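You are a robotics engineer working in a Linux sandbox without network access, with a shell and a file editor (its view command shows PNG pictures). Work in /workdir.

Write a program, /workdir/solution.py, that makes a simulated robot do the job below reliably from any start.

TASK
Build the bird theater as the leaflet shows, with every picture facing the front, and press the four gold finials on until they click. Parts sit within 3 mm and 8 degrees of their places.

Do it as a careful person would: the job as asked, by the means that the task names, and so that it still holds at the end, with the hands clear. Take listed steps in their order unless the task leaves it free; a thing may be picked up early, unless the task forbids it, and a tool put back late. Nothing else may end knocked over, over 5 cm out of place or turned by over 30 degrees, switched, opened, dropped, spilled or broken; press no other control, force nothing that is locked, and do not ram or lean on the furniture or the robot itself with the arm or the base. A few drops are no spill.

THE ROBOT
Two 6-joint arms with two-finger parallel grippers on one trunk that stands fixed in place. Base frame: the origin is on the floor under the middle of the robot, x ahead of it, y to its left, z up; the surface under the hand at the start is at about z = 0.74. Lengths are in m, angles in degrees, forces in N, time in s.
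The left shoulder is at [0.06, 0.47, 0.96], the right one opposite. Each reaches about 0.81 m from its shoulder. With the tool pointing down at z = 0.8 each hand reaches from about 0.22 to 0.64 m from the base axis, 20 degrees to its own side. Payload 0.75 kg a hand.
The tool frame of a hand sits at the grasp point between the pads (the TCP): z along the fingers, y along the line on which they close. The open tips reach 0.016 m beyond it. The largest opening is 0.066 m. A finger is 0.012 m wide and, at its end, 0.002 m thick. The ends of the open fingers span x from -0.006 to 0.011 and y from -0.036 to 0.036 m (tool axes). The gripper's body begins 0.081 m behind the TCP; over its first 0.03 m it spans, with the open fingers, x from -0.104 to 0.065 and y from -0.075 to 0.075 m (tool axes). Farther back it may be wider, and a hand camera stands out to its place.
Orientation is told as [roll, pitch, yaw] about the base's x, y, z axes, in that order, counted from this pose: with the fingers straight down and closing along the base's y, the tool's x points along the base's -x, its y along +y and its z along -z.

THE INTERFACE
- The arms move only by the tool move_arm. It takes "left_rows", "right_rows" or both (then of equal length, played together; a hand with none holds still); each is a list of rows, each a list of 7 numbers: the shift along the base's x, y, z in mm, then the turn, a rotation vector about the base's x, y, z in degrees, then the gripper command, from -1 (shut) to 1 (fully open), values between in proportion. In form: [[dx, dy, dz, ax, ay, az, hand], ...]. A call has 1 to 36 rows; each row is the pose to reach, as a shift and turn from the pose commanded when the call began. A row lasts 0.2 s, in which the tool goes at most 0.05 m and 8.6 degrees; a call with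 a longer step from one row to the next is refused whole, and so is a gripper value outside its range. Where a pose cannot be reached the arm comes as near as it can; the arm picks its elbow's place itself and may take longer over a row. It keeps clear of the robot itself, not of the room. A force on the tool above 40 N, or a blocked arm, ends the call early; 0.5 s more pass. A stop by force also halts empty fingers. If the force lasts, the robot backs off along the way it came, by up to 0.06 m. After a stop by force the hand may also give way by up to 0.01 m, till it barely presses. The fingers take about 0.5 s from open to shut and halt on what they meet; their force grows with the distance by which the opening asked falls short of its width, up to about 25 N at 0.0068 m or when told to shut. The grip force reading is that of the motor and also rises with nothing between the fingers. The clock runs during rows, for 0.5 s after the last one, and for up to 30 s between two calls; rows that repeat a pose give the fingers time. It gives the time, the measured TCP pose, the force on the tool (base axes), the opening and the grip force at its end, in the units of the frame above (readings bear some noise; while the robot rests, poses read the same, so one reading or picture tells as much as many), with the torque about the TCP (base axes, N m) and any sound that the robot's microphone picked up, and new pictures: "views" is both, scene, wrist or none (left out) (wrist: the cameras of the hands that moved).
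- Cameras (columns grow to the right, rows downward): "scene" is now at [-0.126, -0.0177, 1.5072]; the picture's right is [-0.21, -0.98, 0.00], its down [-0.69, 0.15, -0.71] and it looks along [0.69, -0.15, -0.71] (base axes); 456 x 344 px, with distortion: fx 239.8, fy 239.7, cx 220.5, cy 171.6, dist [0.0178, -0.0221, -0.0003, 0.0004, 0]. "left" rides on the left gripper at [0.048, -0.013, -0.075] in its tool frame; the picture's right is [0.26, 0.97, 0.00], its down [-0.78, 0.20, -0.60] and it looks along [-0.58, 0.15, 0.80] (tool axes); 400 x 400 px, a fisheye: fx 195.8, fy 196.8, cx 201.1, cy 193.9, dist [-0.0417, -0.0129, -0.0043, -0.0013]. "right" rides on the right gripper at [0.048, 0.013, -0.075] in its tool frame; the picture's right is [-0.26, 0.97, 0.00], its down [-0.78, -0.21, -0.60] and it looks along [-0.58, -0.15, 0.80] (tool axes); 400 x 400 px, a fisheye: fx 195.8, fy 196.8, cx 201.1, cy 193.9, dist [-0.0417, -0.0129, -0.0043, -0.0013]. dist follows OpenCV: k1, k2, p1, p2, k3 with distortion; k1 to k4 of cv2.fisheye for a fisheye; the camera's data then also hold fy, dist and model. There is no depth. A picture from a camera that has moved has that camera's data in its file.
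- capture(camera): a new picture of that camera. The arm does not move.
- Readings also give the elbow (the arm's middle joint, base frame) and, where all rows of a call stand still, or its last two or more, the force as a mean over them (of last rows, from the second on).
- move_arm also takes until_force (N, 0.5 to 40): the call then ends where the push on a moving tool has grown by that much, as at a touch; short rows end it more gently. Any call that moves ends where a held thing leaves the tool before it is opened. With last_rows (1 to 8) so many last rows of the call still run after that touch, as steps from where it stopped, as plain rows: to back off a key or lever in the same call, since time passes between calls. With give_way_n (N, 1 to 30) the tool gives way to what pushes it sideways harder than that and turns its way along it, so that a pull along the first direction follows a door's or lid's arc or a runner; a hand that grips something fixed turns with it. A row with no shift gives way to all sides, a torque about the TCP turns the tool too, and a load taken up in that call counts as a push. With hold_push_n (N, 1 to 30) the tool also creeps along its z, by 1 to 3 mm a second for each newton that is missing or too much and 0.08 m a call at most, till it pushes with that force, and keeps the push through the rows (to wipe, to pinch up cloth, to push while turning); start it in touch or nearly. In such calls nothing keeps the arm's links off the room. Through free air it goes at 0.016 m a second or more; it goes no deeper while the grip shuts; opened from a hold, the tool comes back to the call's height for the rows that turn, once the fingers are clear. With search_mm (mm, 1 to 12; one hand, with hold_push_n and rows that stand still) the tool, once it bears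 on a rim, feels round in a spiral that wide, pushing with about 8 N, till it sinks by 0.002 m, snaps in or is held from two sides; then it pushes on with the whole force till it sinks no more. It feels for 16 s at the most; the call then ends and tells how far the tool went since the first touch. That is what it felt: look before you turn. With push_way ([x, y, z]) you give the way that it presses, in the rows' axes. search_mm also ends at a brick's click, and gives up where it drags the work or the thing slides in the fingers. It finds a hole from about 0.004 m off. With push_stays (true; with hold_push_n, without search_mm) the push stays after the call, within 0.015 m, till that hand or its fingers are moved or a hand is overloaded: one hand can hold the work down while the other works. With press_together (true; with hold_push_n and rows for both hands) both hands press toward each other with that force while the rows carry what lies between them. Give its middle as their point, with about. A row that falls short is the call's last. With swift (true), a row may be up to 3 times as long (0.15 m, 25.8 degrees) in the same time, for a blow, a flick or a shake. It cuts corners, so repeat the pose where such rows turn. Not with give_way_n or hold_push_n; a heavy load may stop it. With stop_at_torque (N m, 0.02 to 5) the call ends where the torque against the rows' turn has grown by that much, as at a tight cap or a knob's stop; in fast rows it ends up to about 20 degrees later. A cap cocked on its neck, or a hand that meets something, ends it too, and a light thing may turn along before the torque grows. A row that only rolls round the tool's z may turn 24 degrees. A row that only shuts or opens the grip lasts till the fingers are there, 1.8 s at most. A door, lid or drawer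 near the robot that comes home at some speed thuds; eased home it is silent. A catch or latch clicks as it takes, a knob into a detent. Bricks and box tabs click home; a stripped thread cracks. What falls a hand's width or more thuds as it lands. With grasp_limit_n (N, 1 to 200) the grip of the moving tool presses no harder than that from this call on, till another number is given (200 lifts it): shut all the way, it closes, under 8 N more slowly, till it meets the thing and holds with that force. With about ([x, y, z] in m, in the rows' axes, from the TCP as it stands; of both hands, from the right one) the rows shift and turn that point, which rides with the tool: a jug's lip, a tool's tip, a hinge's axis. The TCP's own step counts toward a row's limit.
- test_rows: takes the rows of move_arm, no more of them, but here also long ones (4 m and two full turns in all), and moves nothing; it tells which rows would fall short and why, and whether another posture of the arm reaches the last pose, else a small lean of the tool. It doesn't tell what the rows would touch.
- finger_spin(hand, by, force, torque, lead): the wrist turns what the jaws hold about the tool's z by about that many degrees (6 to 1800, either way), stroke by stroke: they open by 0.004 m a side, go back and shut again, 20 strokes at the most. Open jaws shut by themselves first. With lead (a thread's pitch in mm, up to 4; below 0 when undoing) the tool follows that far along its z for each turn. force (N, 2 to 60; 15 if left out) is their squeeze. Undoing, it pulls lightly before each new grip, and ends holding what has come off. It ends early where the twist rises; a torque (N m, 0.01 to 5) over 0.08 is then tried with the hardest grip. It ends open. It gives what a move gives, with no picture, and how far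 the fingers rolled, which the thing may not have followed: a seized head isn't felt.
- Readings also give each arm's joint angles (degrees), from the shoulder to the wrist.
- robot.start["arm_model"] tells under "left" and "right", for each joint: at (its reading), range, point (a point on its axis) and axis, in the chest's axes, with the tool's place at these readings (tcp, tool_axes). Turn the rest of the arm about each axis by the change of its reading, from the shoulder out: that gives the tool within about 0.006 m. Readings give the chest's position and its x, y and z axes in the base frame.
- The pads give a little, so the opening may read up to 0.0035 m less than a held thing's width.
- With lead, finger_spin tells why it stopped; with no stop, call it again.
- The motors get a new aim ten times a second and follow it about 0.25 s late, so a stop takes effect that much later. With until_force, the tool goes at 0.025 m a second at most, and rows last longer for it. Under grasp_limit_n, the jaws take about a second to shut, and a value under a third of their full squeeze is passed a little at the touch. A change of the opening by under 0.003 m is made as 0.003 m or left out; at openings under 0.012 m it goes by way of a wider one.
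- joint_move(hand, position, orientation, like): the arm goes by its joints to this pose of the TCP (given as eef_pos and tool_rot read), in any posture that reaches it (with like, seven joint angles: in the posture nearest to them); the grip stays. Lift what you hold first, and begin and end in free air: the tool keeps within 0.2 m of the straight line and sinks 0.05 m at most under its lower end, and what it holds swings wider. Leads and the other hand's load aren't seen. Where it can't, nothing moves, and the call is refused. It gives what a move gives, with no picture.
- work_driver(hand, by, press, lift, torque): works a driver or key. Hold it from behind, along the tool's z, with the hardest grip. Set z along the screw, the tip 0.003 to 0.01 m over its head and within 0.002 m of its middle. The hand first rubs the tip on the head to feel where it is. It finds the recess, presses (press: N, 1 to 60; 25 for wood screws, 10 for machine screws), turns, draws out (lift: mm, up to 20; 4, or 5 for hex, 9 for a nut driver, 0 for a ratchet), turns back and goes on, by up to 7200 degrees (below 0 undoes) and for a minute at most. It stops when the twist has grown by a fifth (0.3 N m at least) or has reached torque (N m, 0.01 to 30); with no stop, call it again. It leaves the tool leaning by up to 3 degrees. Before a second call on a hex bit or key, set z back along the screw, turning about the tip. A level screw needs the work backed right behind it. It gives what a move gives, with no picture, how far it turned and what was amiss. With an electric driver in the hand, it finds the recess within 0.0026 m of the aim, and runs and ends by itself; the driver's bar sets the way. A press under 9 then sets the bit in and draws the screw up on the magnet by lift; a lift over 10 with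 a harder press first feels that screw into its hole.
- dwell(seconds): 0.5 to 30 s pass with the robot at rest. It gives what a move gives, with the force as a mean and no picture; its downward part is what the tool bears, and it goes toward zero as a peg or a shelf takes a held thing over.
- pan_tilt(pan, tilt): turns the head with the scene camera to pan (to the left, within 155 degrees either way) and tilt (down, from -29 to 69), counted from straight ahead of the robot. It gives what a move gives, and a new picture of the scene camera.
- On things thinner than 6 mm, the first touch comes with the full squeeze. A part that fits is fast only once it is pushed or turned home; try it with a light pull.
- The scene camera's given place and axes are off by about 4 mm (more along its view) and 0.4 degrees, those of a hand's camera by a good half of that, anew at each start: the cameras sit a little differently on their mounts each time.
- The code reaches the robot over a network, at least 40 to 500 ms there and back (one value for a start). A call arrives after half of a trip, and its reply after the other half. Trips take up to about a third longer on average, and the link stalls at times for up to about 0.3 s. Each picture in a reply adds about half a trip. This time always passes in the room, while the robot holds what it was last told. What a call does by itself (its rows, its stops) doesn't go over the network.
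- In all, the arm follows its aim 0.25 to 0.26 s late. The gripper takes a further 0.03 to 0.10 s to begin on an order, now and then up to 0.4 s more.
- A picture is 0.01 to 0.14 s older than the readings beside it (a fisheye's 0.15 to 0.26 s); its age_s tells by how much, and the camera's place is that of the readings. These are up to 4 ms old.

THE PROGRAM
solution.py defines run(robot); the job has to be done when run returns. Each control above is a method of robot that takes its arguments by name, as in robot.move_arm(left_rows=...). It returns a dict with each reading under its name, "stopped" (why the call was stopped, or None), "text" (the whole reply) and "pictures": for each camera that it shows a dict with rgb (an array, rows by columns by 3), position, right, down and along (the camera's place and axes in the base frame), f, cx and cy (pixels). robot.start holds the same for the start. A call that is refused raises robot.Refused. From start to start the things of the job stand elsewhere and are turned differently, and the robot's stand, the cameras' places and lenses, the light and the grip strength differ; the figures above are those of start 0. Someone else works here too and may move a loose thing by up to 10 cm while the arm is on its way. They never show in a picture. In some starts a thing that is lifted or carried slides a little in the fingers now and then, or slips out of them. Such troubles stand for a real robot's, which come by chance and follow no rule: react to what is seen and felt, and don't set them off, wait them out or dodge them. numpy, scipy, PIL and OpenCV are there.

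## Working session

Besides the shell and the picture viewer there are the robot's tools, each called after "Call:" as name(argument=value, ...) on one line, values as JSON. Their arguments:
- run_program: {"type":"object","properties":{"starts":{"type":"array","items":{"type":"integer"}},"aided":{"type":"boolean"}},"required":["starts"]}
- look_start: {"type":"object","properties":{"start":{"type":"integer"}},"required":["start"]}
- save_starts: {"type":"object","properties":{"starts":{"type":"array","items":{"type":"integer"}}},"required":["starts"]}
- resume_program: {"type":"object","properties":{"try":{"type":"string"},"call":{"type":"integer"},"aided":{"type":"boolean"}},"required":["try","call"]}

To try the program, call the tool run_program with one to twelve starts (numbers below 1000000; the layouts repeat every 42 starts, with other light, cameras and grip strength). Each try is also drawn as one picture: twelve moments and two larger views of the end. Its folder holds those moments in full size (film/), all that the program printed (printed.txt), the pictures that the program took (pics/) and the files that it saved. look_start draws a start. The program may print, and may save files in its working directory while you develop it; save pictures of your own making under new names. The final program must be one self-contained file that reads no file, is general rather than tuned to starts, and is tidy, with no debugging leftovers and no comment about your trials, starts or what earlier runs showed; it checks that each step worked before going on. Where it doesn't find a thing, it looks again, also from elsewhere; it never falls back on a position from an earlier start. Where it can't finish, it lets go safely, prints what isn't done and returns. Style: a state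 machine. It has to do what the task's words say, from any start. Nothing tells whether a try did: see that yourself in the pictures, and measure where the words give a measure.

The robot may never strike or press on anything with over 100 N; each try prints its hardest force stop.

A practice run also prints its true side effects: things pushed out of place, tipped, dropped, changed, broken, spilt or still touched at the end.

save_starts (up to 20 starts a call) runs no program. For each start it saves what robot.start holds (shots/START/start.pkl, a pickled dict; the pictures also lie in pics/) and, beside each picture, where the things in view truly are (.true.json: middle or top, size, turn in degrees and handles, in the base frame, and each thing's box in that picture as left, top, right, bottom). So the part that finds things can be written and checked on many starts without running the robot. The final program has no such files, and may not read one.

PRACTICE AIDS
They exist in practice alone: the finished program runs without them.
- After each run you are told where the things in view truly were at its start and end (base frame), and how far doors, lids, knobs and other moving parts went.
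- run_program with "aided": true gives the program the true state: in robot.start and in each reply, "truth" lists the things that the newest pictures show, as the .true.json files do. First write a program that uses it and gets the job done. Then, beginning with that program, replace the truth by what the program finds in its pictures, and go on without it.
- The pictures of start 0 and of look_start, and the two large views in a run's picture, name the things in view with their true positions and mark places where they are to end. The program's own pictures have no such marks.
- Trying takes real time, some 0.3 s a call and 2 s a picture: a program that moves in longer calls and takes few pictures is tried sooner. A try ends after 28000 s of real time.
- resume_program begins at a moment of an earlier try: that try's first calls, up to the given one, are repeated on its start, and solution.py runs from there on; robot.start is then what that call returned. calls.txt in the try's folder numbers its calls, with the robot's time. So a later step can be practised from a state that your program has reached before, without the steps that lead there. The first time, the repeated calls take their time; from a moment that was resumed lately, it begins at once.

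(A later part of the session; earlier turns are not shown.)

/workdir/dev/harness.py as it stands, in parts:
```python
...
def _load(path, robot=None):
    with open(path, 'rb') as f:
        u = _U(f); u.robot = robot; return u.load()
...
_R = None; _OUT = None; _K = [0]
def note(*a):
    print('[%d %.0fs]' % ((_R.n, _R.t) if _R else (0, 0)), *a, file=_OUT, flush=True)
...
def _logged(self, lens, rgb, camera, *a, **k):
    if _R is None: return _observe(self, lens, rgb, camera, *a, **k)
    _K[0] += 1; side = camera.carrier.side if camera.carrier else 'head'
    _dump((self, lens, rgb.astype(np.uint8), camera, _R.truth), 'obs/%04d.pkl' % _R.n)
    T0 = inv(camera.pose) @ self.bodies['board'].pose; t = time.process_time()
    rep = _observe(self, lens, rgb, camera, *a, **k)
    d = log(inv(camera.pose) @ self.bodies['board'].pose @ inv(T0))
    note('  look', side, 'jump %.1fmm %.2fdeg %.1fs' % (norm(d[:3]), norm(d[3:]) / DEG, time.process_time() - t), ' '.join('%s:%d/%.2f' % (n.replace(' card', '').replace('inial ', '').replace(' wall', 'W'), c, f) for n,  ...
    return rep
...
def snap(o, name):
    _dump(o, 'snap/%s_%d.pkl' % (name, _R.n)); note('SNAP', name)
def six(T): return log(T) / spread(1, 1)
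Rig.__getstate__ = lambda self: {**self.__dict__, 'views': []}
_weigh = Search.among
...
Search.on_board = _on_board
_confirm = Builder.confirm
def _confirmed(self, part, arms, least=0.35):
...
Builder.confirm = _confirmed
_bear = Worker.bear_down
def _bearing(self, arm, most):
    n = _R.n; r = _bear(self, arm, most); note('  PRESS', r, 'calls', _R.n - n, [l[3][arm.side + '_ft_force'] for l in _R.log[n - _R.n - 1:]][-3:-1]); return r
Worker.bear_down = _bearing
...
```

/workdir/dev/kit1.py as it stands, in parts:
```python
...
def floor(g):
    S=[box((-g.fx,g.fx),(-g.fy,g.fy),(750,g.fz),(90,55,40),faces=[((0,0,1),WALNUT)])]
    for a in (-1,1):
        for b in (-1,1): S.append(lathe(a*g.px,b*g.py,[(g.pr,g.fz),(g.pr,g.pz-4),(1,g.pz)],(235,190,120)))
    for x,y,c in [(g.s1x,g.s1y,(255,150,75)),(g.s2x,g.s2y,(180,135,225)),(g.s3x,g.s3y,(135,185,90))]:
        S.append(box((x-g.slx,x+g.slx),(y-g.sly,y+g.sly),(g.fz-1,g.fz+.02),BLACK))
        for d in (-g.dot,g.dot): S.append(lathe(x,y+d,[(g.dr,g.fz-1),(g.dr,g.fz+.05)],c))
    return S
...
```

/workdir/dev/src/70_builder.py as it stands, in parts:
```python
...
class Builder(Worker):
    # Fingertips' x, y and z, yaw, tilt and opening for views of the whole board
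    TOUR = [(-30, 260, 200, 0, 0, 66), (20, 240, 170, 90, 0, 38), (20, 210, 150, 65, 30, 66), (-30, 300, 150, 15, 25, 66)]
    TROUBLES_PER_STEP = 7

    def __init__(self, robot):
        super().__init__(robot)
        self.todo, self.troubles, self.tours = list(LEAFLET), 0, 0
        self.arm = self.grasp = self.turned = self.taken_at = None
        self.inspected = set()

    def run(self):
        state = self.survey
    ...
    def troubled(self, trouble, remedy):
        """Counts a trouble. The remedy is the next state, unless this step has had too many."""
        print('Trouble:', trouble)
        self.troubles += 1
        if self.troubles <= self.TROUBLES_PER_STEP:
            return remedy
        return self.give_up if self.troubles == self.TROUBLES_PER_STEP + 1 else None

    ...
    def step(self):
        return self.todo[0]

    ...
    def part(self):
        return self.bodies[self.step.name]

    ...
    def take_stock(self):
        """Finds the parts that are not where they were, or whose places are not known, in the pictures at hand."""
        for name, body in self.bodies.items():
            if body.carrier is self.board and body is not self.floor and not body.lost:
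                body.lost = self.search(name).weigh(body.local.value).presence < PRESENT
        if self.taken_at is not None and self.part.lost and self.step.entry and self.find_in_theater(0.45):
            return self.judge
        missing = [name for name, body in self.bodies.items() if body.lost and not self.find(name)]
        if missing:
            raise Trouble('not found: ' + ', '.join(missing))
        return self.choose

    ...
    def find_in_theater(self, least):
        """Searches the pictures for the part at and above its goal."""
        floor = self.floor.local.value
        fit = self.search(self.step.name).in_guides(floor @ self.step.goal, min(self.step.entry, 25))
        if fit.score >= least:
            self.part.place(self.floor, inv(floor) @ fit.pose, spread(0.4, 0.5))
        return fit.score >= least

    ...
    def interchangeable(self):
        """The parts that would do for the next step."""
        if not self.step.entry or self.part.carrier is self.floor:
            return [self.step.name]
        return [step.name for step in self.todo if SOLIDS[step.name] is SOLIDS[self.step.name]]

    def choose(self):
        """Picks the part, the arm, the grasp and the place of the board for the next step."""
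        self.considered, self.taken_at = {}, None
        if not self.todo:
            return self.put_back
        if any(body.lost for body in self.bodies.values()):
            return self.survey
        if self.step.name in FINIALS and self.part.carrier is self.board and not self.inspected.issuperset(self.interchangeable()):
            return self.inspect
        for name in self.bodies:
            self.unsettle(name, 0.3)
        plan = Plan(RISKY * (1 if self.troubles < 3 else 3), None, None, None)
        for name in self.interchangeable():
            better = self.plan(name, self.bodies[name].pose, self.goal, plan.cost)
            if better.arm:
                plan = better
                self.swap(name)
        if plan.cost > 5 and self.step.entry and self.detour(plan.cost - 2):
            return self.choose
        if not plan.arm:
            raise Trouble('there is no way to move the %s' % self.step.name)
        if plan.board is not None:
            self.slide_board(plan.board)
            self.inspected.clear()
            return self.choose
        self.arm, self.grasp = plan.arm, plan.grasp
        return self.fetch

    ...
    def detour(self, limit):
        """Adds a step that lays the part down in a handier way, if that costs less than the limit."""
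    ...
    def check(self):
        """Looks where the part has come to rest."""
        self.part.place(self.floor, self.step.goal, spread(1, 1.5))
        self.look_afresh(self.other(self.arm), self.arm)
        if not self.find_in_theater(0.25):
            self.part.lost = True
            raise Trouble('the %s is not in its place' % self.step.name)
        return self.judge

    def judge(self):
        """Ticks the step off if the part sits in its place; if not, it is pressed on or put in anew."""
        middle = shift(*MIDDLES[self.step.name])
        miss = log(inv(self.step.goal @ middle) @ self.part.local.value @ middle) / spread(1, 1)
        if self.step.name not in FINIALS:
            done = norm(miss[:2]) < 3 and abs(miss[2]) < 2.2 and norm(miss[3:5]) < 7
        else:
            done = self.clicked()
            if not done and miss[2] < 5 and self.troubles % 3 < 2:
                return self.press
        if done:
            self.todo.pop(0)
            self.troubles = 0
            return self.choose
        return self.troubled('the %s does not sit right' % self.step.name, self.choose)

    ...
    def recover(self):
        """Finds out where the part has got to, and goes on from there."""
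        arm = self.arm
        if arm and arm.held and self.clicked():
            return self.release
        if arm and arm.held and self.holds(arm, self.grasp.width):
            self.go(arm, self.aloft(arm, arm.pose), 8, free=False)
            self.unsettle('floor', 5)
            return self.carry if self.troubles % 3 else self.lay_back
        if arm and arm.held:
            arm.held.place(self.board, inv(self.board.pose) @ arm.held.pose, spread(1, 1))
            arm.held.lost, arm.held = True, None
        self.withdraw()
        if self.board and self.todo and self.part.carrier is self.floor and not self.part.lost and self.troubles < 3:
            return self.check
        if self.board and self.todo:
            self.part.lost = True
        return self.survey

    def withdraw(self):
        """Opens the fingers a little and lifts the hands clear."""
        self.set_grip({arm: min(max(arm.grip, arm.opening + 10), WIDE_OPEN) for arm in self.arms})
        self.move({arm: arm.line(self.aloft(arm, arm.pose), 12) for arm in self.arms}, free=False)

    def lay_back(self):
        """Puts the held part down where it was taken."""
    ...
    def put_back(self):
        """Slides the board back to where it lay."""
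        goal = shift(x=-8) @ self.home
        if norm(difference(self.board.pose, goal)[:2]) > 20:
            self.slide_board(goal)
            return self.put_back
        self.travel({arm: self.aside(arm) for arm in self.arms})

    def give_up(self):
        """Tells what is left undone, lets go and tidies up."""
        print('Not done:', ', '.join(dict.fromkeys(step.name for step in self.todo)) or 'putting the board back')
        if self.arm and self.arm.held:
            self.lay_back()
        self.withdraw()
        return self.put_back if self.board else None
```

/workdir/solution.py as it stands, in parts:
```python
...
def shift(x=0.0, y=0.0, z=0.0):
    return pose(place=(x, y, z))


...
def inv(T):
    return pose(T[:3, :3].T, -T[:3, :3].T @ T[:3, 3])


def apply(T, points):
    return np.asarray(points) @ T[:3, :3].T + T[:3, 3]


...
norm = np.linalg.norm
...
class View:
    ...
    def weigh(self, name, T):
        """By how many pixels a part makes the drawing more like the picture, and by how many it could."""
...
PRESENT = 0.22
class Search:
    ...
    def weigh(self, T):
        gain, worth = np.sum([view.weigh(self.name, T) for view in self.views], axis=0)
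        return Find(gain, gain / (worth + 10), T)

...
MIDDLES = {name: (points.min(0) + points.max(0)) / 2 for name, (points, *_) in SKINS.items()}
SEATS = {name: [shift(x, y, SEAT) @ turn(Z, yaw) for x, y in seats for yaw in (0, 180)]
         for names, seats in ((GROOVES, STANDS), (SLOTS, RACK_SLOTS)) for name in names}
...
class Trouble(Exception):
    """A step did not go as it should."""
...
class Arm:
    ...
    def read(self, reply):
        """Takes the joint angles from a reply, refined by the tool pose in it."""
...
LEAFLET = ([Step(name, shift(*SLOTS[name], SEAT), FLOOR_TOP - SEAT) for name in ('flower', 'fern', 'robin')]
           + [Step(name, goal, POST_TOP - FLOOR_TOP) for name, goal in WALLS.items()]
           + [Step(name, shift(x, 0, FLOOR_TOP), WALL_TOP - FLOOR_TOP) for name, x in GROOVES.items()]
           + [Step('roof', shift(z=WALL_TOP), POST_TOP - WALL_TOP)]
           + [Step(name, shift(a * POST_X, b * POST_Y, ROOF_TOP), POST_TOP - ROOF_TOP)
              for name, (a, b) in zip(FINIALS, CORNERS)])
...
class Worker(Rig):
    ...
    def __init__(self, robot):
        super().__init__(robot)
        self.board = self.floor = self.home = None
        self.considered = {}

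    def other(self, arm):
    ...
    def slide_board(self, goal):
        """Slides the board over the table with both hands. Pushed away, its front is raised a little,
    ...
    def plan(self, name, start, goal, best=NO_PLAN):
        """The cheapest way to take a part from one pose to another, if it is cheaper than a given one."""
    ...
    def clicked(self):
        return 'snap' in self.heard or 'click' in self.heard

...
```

```bash
cd /workdir/dev; export OMP_NUM_THREADS=1; cat > ed.py <<'E'
def edit(p, *pairs):
    p='/workdir/dev/'+p; s=open(p).read()
    for a,b in pairs:
        assert s.count(a)==1,(p,a,s.count(a))
        s=s.replace(a,b)
    open(p,'w').write(s)
E
python3 - <<'E'
from ed import edit
edit('src/70_builder.py',
("    TROUBLES_PER_STEP = 7\n","    TROUBLES_PER_STEP, PREPARATIONS_PER_STEP = 8, 6\n"),
("        self.todo, self.troubles, self.tours = list(LEAFLET), 0, 0\n","        self.todo, self.troubles, self.preparations, self.tours = list(LEAFLET), 0, 0, 0\n"),
("weigh(body.local.value).presence < PRESENT","weigh(body.local.value).presence < 0"),
('''        if self.taken_at is not None and self.part.lost and self.step.entry and self.find_in_theater(0.45):
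            return self.judge
''','''        if self.todo and self.part.lost and self.find_in_theater(0.45):
            return self.judge
'''),
('''        if missing:
            raise Trouble('not found''','''        if missing and (self.troubles < 2 or self.part_missing()):
            raise Trouble('not found'''),
('''    def choose(self):''','''    def part_missing(self):
        return any(self.bodies[name].lost for name in self.interchangeable())

    def prepare(self):
        """Counts the moves that only make a step possible, so that they cannot go on for ever."""
        self.preparations += 1
        if self.preparations > self.PREPARATIONS_PER_STEP:
            raise Trouble('things do not come to lie as they should')

    def choose(self):'''),
("        self.considered, self.taken_at = {}, None\n","        self.considered = {}\n"),
("        if any(body.lost for body in self.bodies.values()):\n","        if self.part_missing():\n"),
('''self.detour(plan.cost - 2):
            return''','''self.detour(plan.cost - 2):
            self.prepare()
            return'''),
('''            self.slide_board(plan.board)
''','''            self.prepare()
            self.slide_board(plan.board)
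'''),
("            self.troubles = 0\n","            self.troubles = self.preparations = 0\n"),
("            return self.carry if self.troubles % 3 else self.lay_back\n","            return self.carry if self.troubles % 3 or self.step.name in SEATS else self.lay_back\n"),
('''        self.withdraw()
        if self.board and self.todo and self.part.carrier is self.floor and not self.part.lost and self.troubles < 3:
            return self.check
        if self.board and self.todo:
            self.part.lost = True
        return self.survey
''','''        self.withdraw()
        return self.look_again

    def look_again(self):
        """Forgets a planned detour and the place of the part."""
        self.todo = [step for step in self.todo if step.entry]
        if self.board and self.todo:
            if self.part.carrier is self.floor and not self.part.lost and self.troubles < 3:
                return self.check
            self.part.lost = True
        return self.survey
'''),
('''        part.lost = True
        return self.survey

    def put_back''','''        return self.look_again

    def put_back'''),
('''            self.slide_board(goal)
''','''            self.prepare()
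            self.slide_board(goal)
'''),
('''        if self.arm and self.arm.held:
            self.lay_back()
        self.withdraw()
''','''        self.preparations = 0
        try:
            if self.arm and self.arm.held:
                self.lay_back()
        finally:
            self.withdraw()
'''),
("        if missing and (self.troubles < 2 or self.part_missing()):","        if missing and self.todo and (self.troubles < 2 or self.part_missing()):"),
)
s=open('harness.py').read()
a=s.index("_confirm = Builder.confirm"); b=s.index("_bear = Worker")
s=s[:a]+'''_TN={'robin':'robin','flower':'flower','fern':'fern','roof':'roof','sky card':'sky','green card':'green','yellow card':'yellow','brown card':'brown','red card':'red c'}
def err(w, part):
    T = _R.truth or []
    for t in T:
        if t['name'] == 'theater floor': _K[1:] = [np.array(t['centre'])]
    if len(_K) < 2: return ''
    c = apply(part.pose, MIDDLES[part.name]) - apply(w.floor.pose, (0, 0, 57.5))
    ts = [(np.array(t['centre']) - _K[1]) * 1000 for t in T if _TN.get(part.name, 'wall' if 'wall' in part.name else 'finial') in t['name']]
    if not ts: return 'err ?'
    e = c - min(ts, key=lambda t: norm(t - c))
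    return ('BADERR' if norm(e) > 4 else 'err') + ' %.1f %.1f %.1f' % tuple(e)
_agree = agreement
def agreement(reports, presence):
    _K[0] = _agree(reports, presence); return _K[0]
_confirm = Builder.confirm
def _confirmed(self, least):
    try: return _confirm(self, least)
    finally: note('  CONFIRM', self.part.name, '%.2f' % _K[0], err(self, self.part))
Builder.confirm = _confirmed
_fob = first_or_better
def first_or_better(fits):
    r = _fob(fits)
    if _R is not None: note('  FITS' if r is fits[0] else '  REFIT', ' '.join('%.2f' % f.score for f in fits))
    return r
_hold = Builder.check_hold
def _held(self, doubt):
    try: return _hold(self, doubt)
    finally: note('  HOLD', self.part.name, six(inv(self.grasp.tool) @ inv(self.part.local.value)).round(1), err(self, self.part))
Builder.check_hold = _held
_judge = Builder.judge
def judge(self):
    middle = shift(*MIDDLES[self.step.name])
    note('  PLACED', self.step.name, six(inv(self.step.goal @ middle) @ self.part.local.value @ middle).round(1), err(self, self.part)); return _judge(self)
Builder.judge = judge
_troubled = Builder.troubled
def _tr(self, trouble, remedy):
    note('TROUBLE', self.troubles + 1, trouble); return _troubled(self, trouble, remedy)
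Builder.troubled = _tr
'''+s[b:]
s=s.replace("    _K[0] += 1; side","    side").replace("note('  PRESS', r, 'calls'","note('  PRESS', self.clicked(), 'calls'").replace("[-3:-1]); return r","[-2:-1]); return r")
s=s.replace("{**self.__dict__, 'views': []}","{**self.__dict__, 'views': [], 'considered': {}}")
open('harness.py','w').write(s)
E
cat > e13.py <<'E'
def drive(w,state):
    while state:
        name=state.__name__
        if name in('choose','engage','press','recover'): snap(w,name+'_'+(w.step.name.replace(' ','') if w.todo else 'end'))
        t=time.process_time()
        try: state=state()
        except (Trouble,w.robot.Refused) as e: state=w.troubled(e,w.recover)
        note('STATE',name,'took %.1f'%(time.process_time()-t),w.step.name if w.todo else '',(w.arm.side,*six(w.grasp.tool).round().astype(int).tolist()) if name=='choose' and w.grasp else '')
RESUME=None
def main(robot):
    if RESUME:
        w=_load(RESUME,robot); drive(w,getattr(w,os.path.basename(RESUME).split('_')[0]))
    else:
        w=Builder(robot); drive(w,w.survey)
E
./mk e13.py; python3 -m pyflakes ../solution.py 2>&1 | head; sed -i 's/out.append(.*/out.append("%5.1f e%.2f ->%5.1f\/%3.1f s%.2f"%(e0[2],e,err(w,part,b[4])[2],norm(err(w,part,b[4])[:2]),f.score))/' t22.py
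(timeout 570 python3 t22.py 023_start22 023_start0 > /tmp/a.txt 2>&1 & timeout 570 python3 t22.py 023_start15 > /tmp/b.txt 2>&1; wait); cat /tmp/a.txt /tmp/b.txt | awk 'NR%2==0'| cut -c6-150
```

```text
python3.13: No module named pyflakes
22 27 flower       -0.1 e0.69 -> -0.6/0.4 s0.94 |   6.8 e0.37 -> -1.8/0.5 s0.99 |  14.2 e0.05 -> -0.7/0.4 s0.99 3.0s
22 48 fern         -0.8 e0.69 -> -0.9/0.5 s0.94 |   5.7 e0.42 -> -0.7/0.4 s0.93 |  13.4 e0.22 -> -1.3/0.5 s0.94 2.9s
22 72 robin        -0.8 e0.55 -> -1.5/1.6 s0.77 |   6.3 e0.38 -> -0.9/1.5 s0.82 |  13.5 e0.34 -> -1.9/1.4 s0.78 3.0s
22 96 wall 2       -0.6 e0.63 -> -0.6/0.2 s0.79 |   6.0 e0.32 -> -0.5/0.2 s0.77 |  13.1 e0.29 -> -0.6/0.3 s0.79 3.7s
22 125 wall 1       12.4 e0.30 -> -0.8/1.8 s0.79 |  19.4 e0.27 -> -1.0/1.8 s0.79 |  26.5 e0.22 -> -0.3/1.8 s0.75 3.4s
0 27 flower       -0.6 e0.77 -> -0.8/0.5 s1.05 |   6.3 e0.38 -> -0.7/0.5 s1.05 |  13.5 e0.21 -> -0.7/0.5 s1.05 3.1s
0 50 fern          0.7 e0.72 ->  1.0/0.4 s1.02 |   6.8 e0.37 ->  1.3/0.4 s1.02 |  14.2 e0.20 ->  1.3/0.5 s0.99 3.2s
0 73 robin        -1.5 e0.74 -> -2.5/1.6 s1.04 |   5.6 e0.55 -> -3.5/1.4 s1.04 |  12.6 e0.40 -> -2.8/1.6 s1.05 3.0s
0 118 wall 2       -0.6 e0.55 -> -0.5/0.7 s0.66 |   6.5 e0.19 -> -0.2/0.6 s0.64 |  13.5 e0.10 -> -0.3/0.7 s0.66 4.1s
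0 158 wall 1        0.0 e0.51 ->  0.1/0.8 s0.60 |   6.9 e0.23 ->  0.5/0.7 s0.58 |  14.1 e0.13 ->  0.1/0.8 s0.60 3.9s
0 186 sky card     -0.1 e0.57 -> -0.2/0.5 s0.90 |   6.7 e0.39 ->  0.2/0.4 s0.91 |  13.9 e0.25 -> -0.2/0.4 s0.90 2.9s
0 210 green card   -0.4 e0.58 -> -0.5/0.9 s0.89 |   6.7 e0.19 ->  0.0/0.9 s0.87 |  13.7 e0.20 -> -0.6/0.9 s0.90 3.5s
0 234 yellow card  -0.2 e0.51 -> -0.3/1.0 s0.81 |   7.0 e0.18 ->  0.5/1.0 s0.79 |  14.0 e0.17 -> -0.2/1.0 s0.82 3.2s
0 261 brown card   -0.0 e0.46 ->  0.1/0.2 s0.70 |   4.5 e0.22 ->  0.6/0.1 s0.67 |  14.1 e0.16 -> -0.0/0.2 s0.69 3.0s
0 287 red card     -0.7 e0.46 -> -1.0/0.7 s0.60 |   6.6 e0.15 -> -0.3/0.7 s0.58 |  13.5 e0.10 -> -1.4/0.7 s0.62 3.1s
0 326 roof         -0.5 e0.73 -> -0.4/0.3 s0.89 |   2.5 e0.42 -> -0.5/0.4 s0.89 |  13.3 e0.04 -> -0.5/0.6 s0.90 3.3s
0 357 finial 4      0.3 e0.38 ->  0.0/1.6 s0.60 |   7.5 e0.02 ->  0.7/1.1 s0.60 |  14.5 e0.00 -> -0.2/1.7 s0.58 3.3s
0 383 finial 3      0.1 e0.48 -> -0.1/0.9 s0.73 |   7.0 e0.14 -> -0.7/1.1 s0.71 |  14.2 e0.05 -> -0.3/0.9 s0.72 2.5s
0 405 finial 1     -0.0 e0.33 ->  0.1/0.3 s0.50 |   6.8 e0.01 ->  0.7/0.4 s0.47 |  13.8 e0.05 -> -0.3/0.3 s0.48 3.0s
0 465 finial 2     -0.7 e0.63 -> -0.7/2.3 s0.84 |   0.7 e0.55 ->  0.1/1.4 s0.84 |  13.5 e0.05 -> -1.0/2.6 s0.84 3.1s
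15 39 flower       -0.9 e0.69 -> -0.9/0.8 s0.95 |   0.2 e0.63 -> -0.8/0.7 s0.94 |  13.4 e0.14 -> -1.1/0.6 s0.93 3.1s
15 61 fern         -0.6 e0.68 -> -0.6/0.6 s0.96 |   3.2 e0.41 ->  0.0/0.6 s0.94 |  15.7 e0.22 -> -0.5/0.6 s0.95 3.2s
15 85 robin        -0.8 e0.68 -> -0.6/2.7 s0.85 |   2.6 e0.54 ->  0.7/2.5 s0.83 |  12.5 e0.34 -> -2.3/2.4 s0.87 3.3s
15 106 wall 2        0.2 e0.46 -> -0.0/1.2 s0.61 |   5.1 e0.31 ->  0.2/1.2 s0.58 |  17.8 e0.06 -> -0.2/1.2 s0.61 4.0s
15 148 wall 1       -0.1 e0.49 -> -0.0/1.3 s0.64 |   0.1 e0.49 -> -0.0/1.3 s0.64 |   7.2 e0.29 -> -0.4/2.1 s0.62 3.5s
15 173 sky card     -0.9 e0.62 -> -0.8/0.5 s0.97 |  -0.7 e0.63 -> -0.8/0.4 s0.97 |   8.1 e0.36 -> -0.3/0.2 s0.96 2.9s
15 200 sky card     -0.6 e0.61 -> -0.7/0.9 s0.95 |   8.3 e0.35 -> -0.2/0.7 s0.95 |  17.3 e0.30 -> -0.7/0.6 s0.94 3.2s
15 225 green card   -0.4 e0.63 -> -0.4/0.7 s0.93 |  -0.3 e0.63 -> -0.3/0.7 s0.94 |  11.9 e0.24 -> -0.4/0.9 s0.93 3.2s
15 250 yellow card   0.0 e0.54 ->  0.1/1.1 s0.83 |   0.2 e0.54 ->  0.2/1.1 s0.82 |  11.5 e0.35 ->  0.5/0.2 s0.79 3.3s
15 276 brown card    0.2 e0.47 ->  0.2/0.5 s0.72 |  10.7 e0.30 ->  0.3/0.6 s0.70 |  19.5 e0.21 ->  0.0/1.1 s0.75 3.6s
15 302 red card      0.0 e0.48 ->  0.0/0.6 s0.63 |   0.1 e0.48 ->  0.1/0.6 s0.62 |   7.8 e0.32 ->  0.8/0.1 s0.60 3.0s
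15 331 roof         -1.2 e0.59 -> -1.1/0.3 s0.68 |  -1.2 e0.59 -> -1.1/0.3 s0.67 |  -1.2 e0.59 -> -1.2/0.3 s0.68 4.3s
15 384 finial 3      0.4 e0.38 ->  0.2/0.7 s0.66 |   4.2 e0.28 ->  0.4/0.5 s0.65 |  14.3 e0.01 -> -0.0/0.9 s0.66 3.8s
15 427 finial 4      1.0 e0.39 ->  1.0/0.5 s0.41 |   1.1 e0.37 ->  1.0/0.9 s0.39 |  14.2 e0.02 ->  0.9/0.2 s0.39 3.2s
15 471 finial 4     -0.4 e0.55 -> -0.5/0.9 s0.83 |   4.7 e0.37 -> -0.3/0.8 s0.80 |  14.3 e0.08 -> -0.5/1.0 s0.83 3.5s
15 520 finial 1      0.3 e0.56 -> -0.1/1.3 s0.75 |   0.7 e0.50 ->  0.1/0.9 s0.73 |  13.5 e0.09 -> -0.4/1.6 s0.71 3.0s
15 569 finial 1      0.4 e0.29 ->  0.6/0.8 s0.47 |   5.7 e0.26 ->  0.9/1.0 s0.48 |  14.4 e0.02 ->  0.1/0.8 s0.49 3.2s
```

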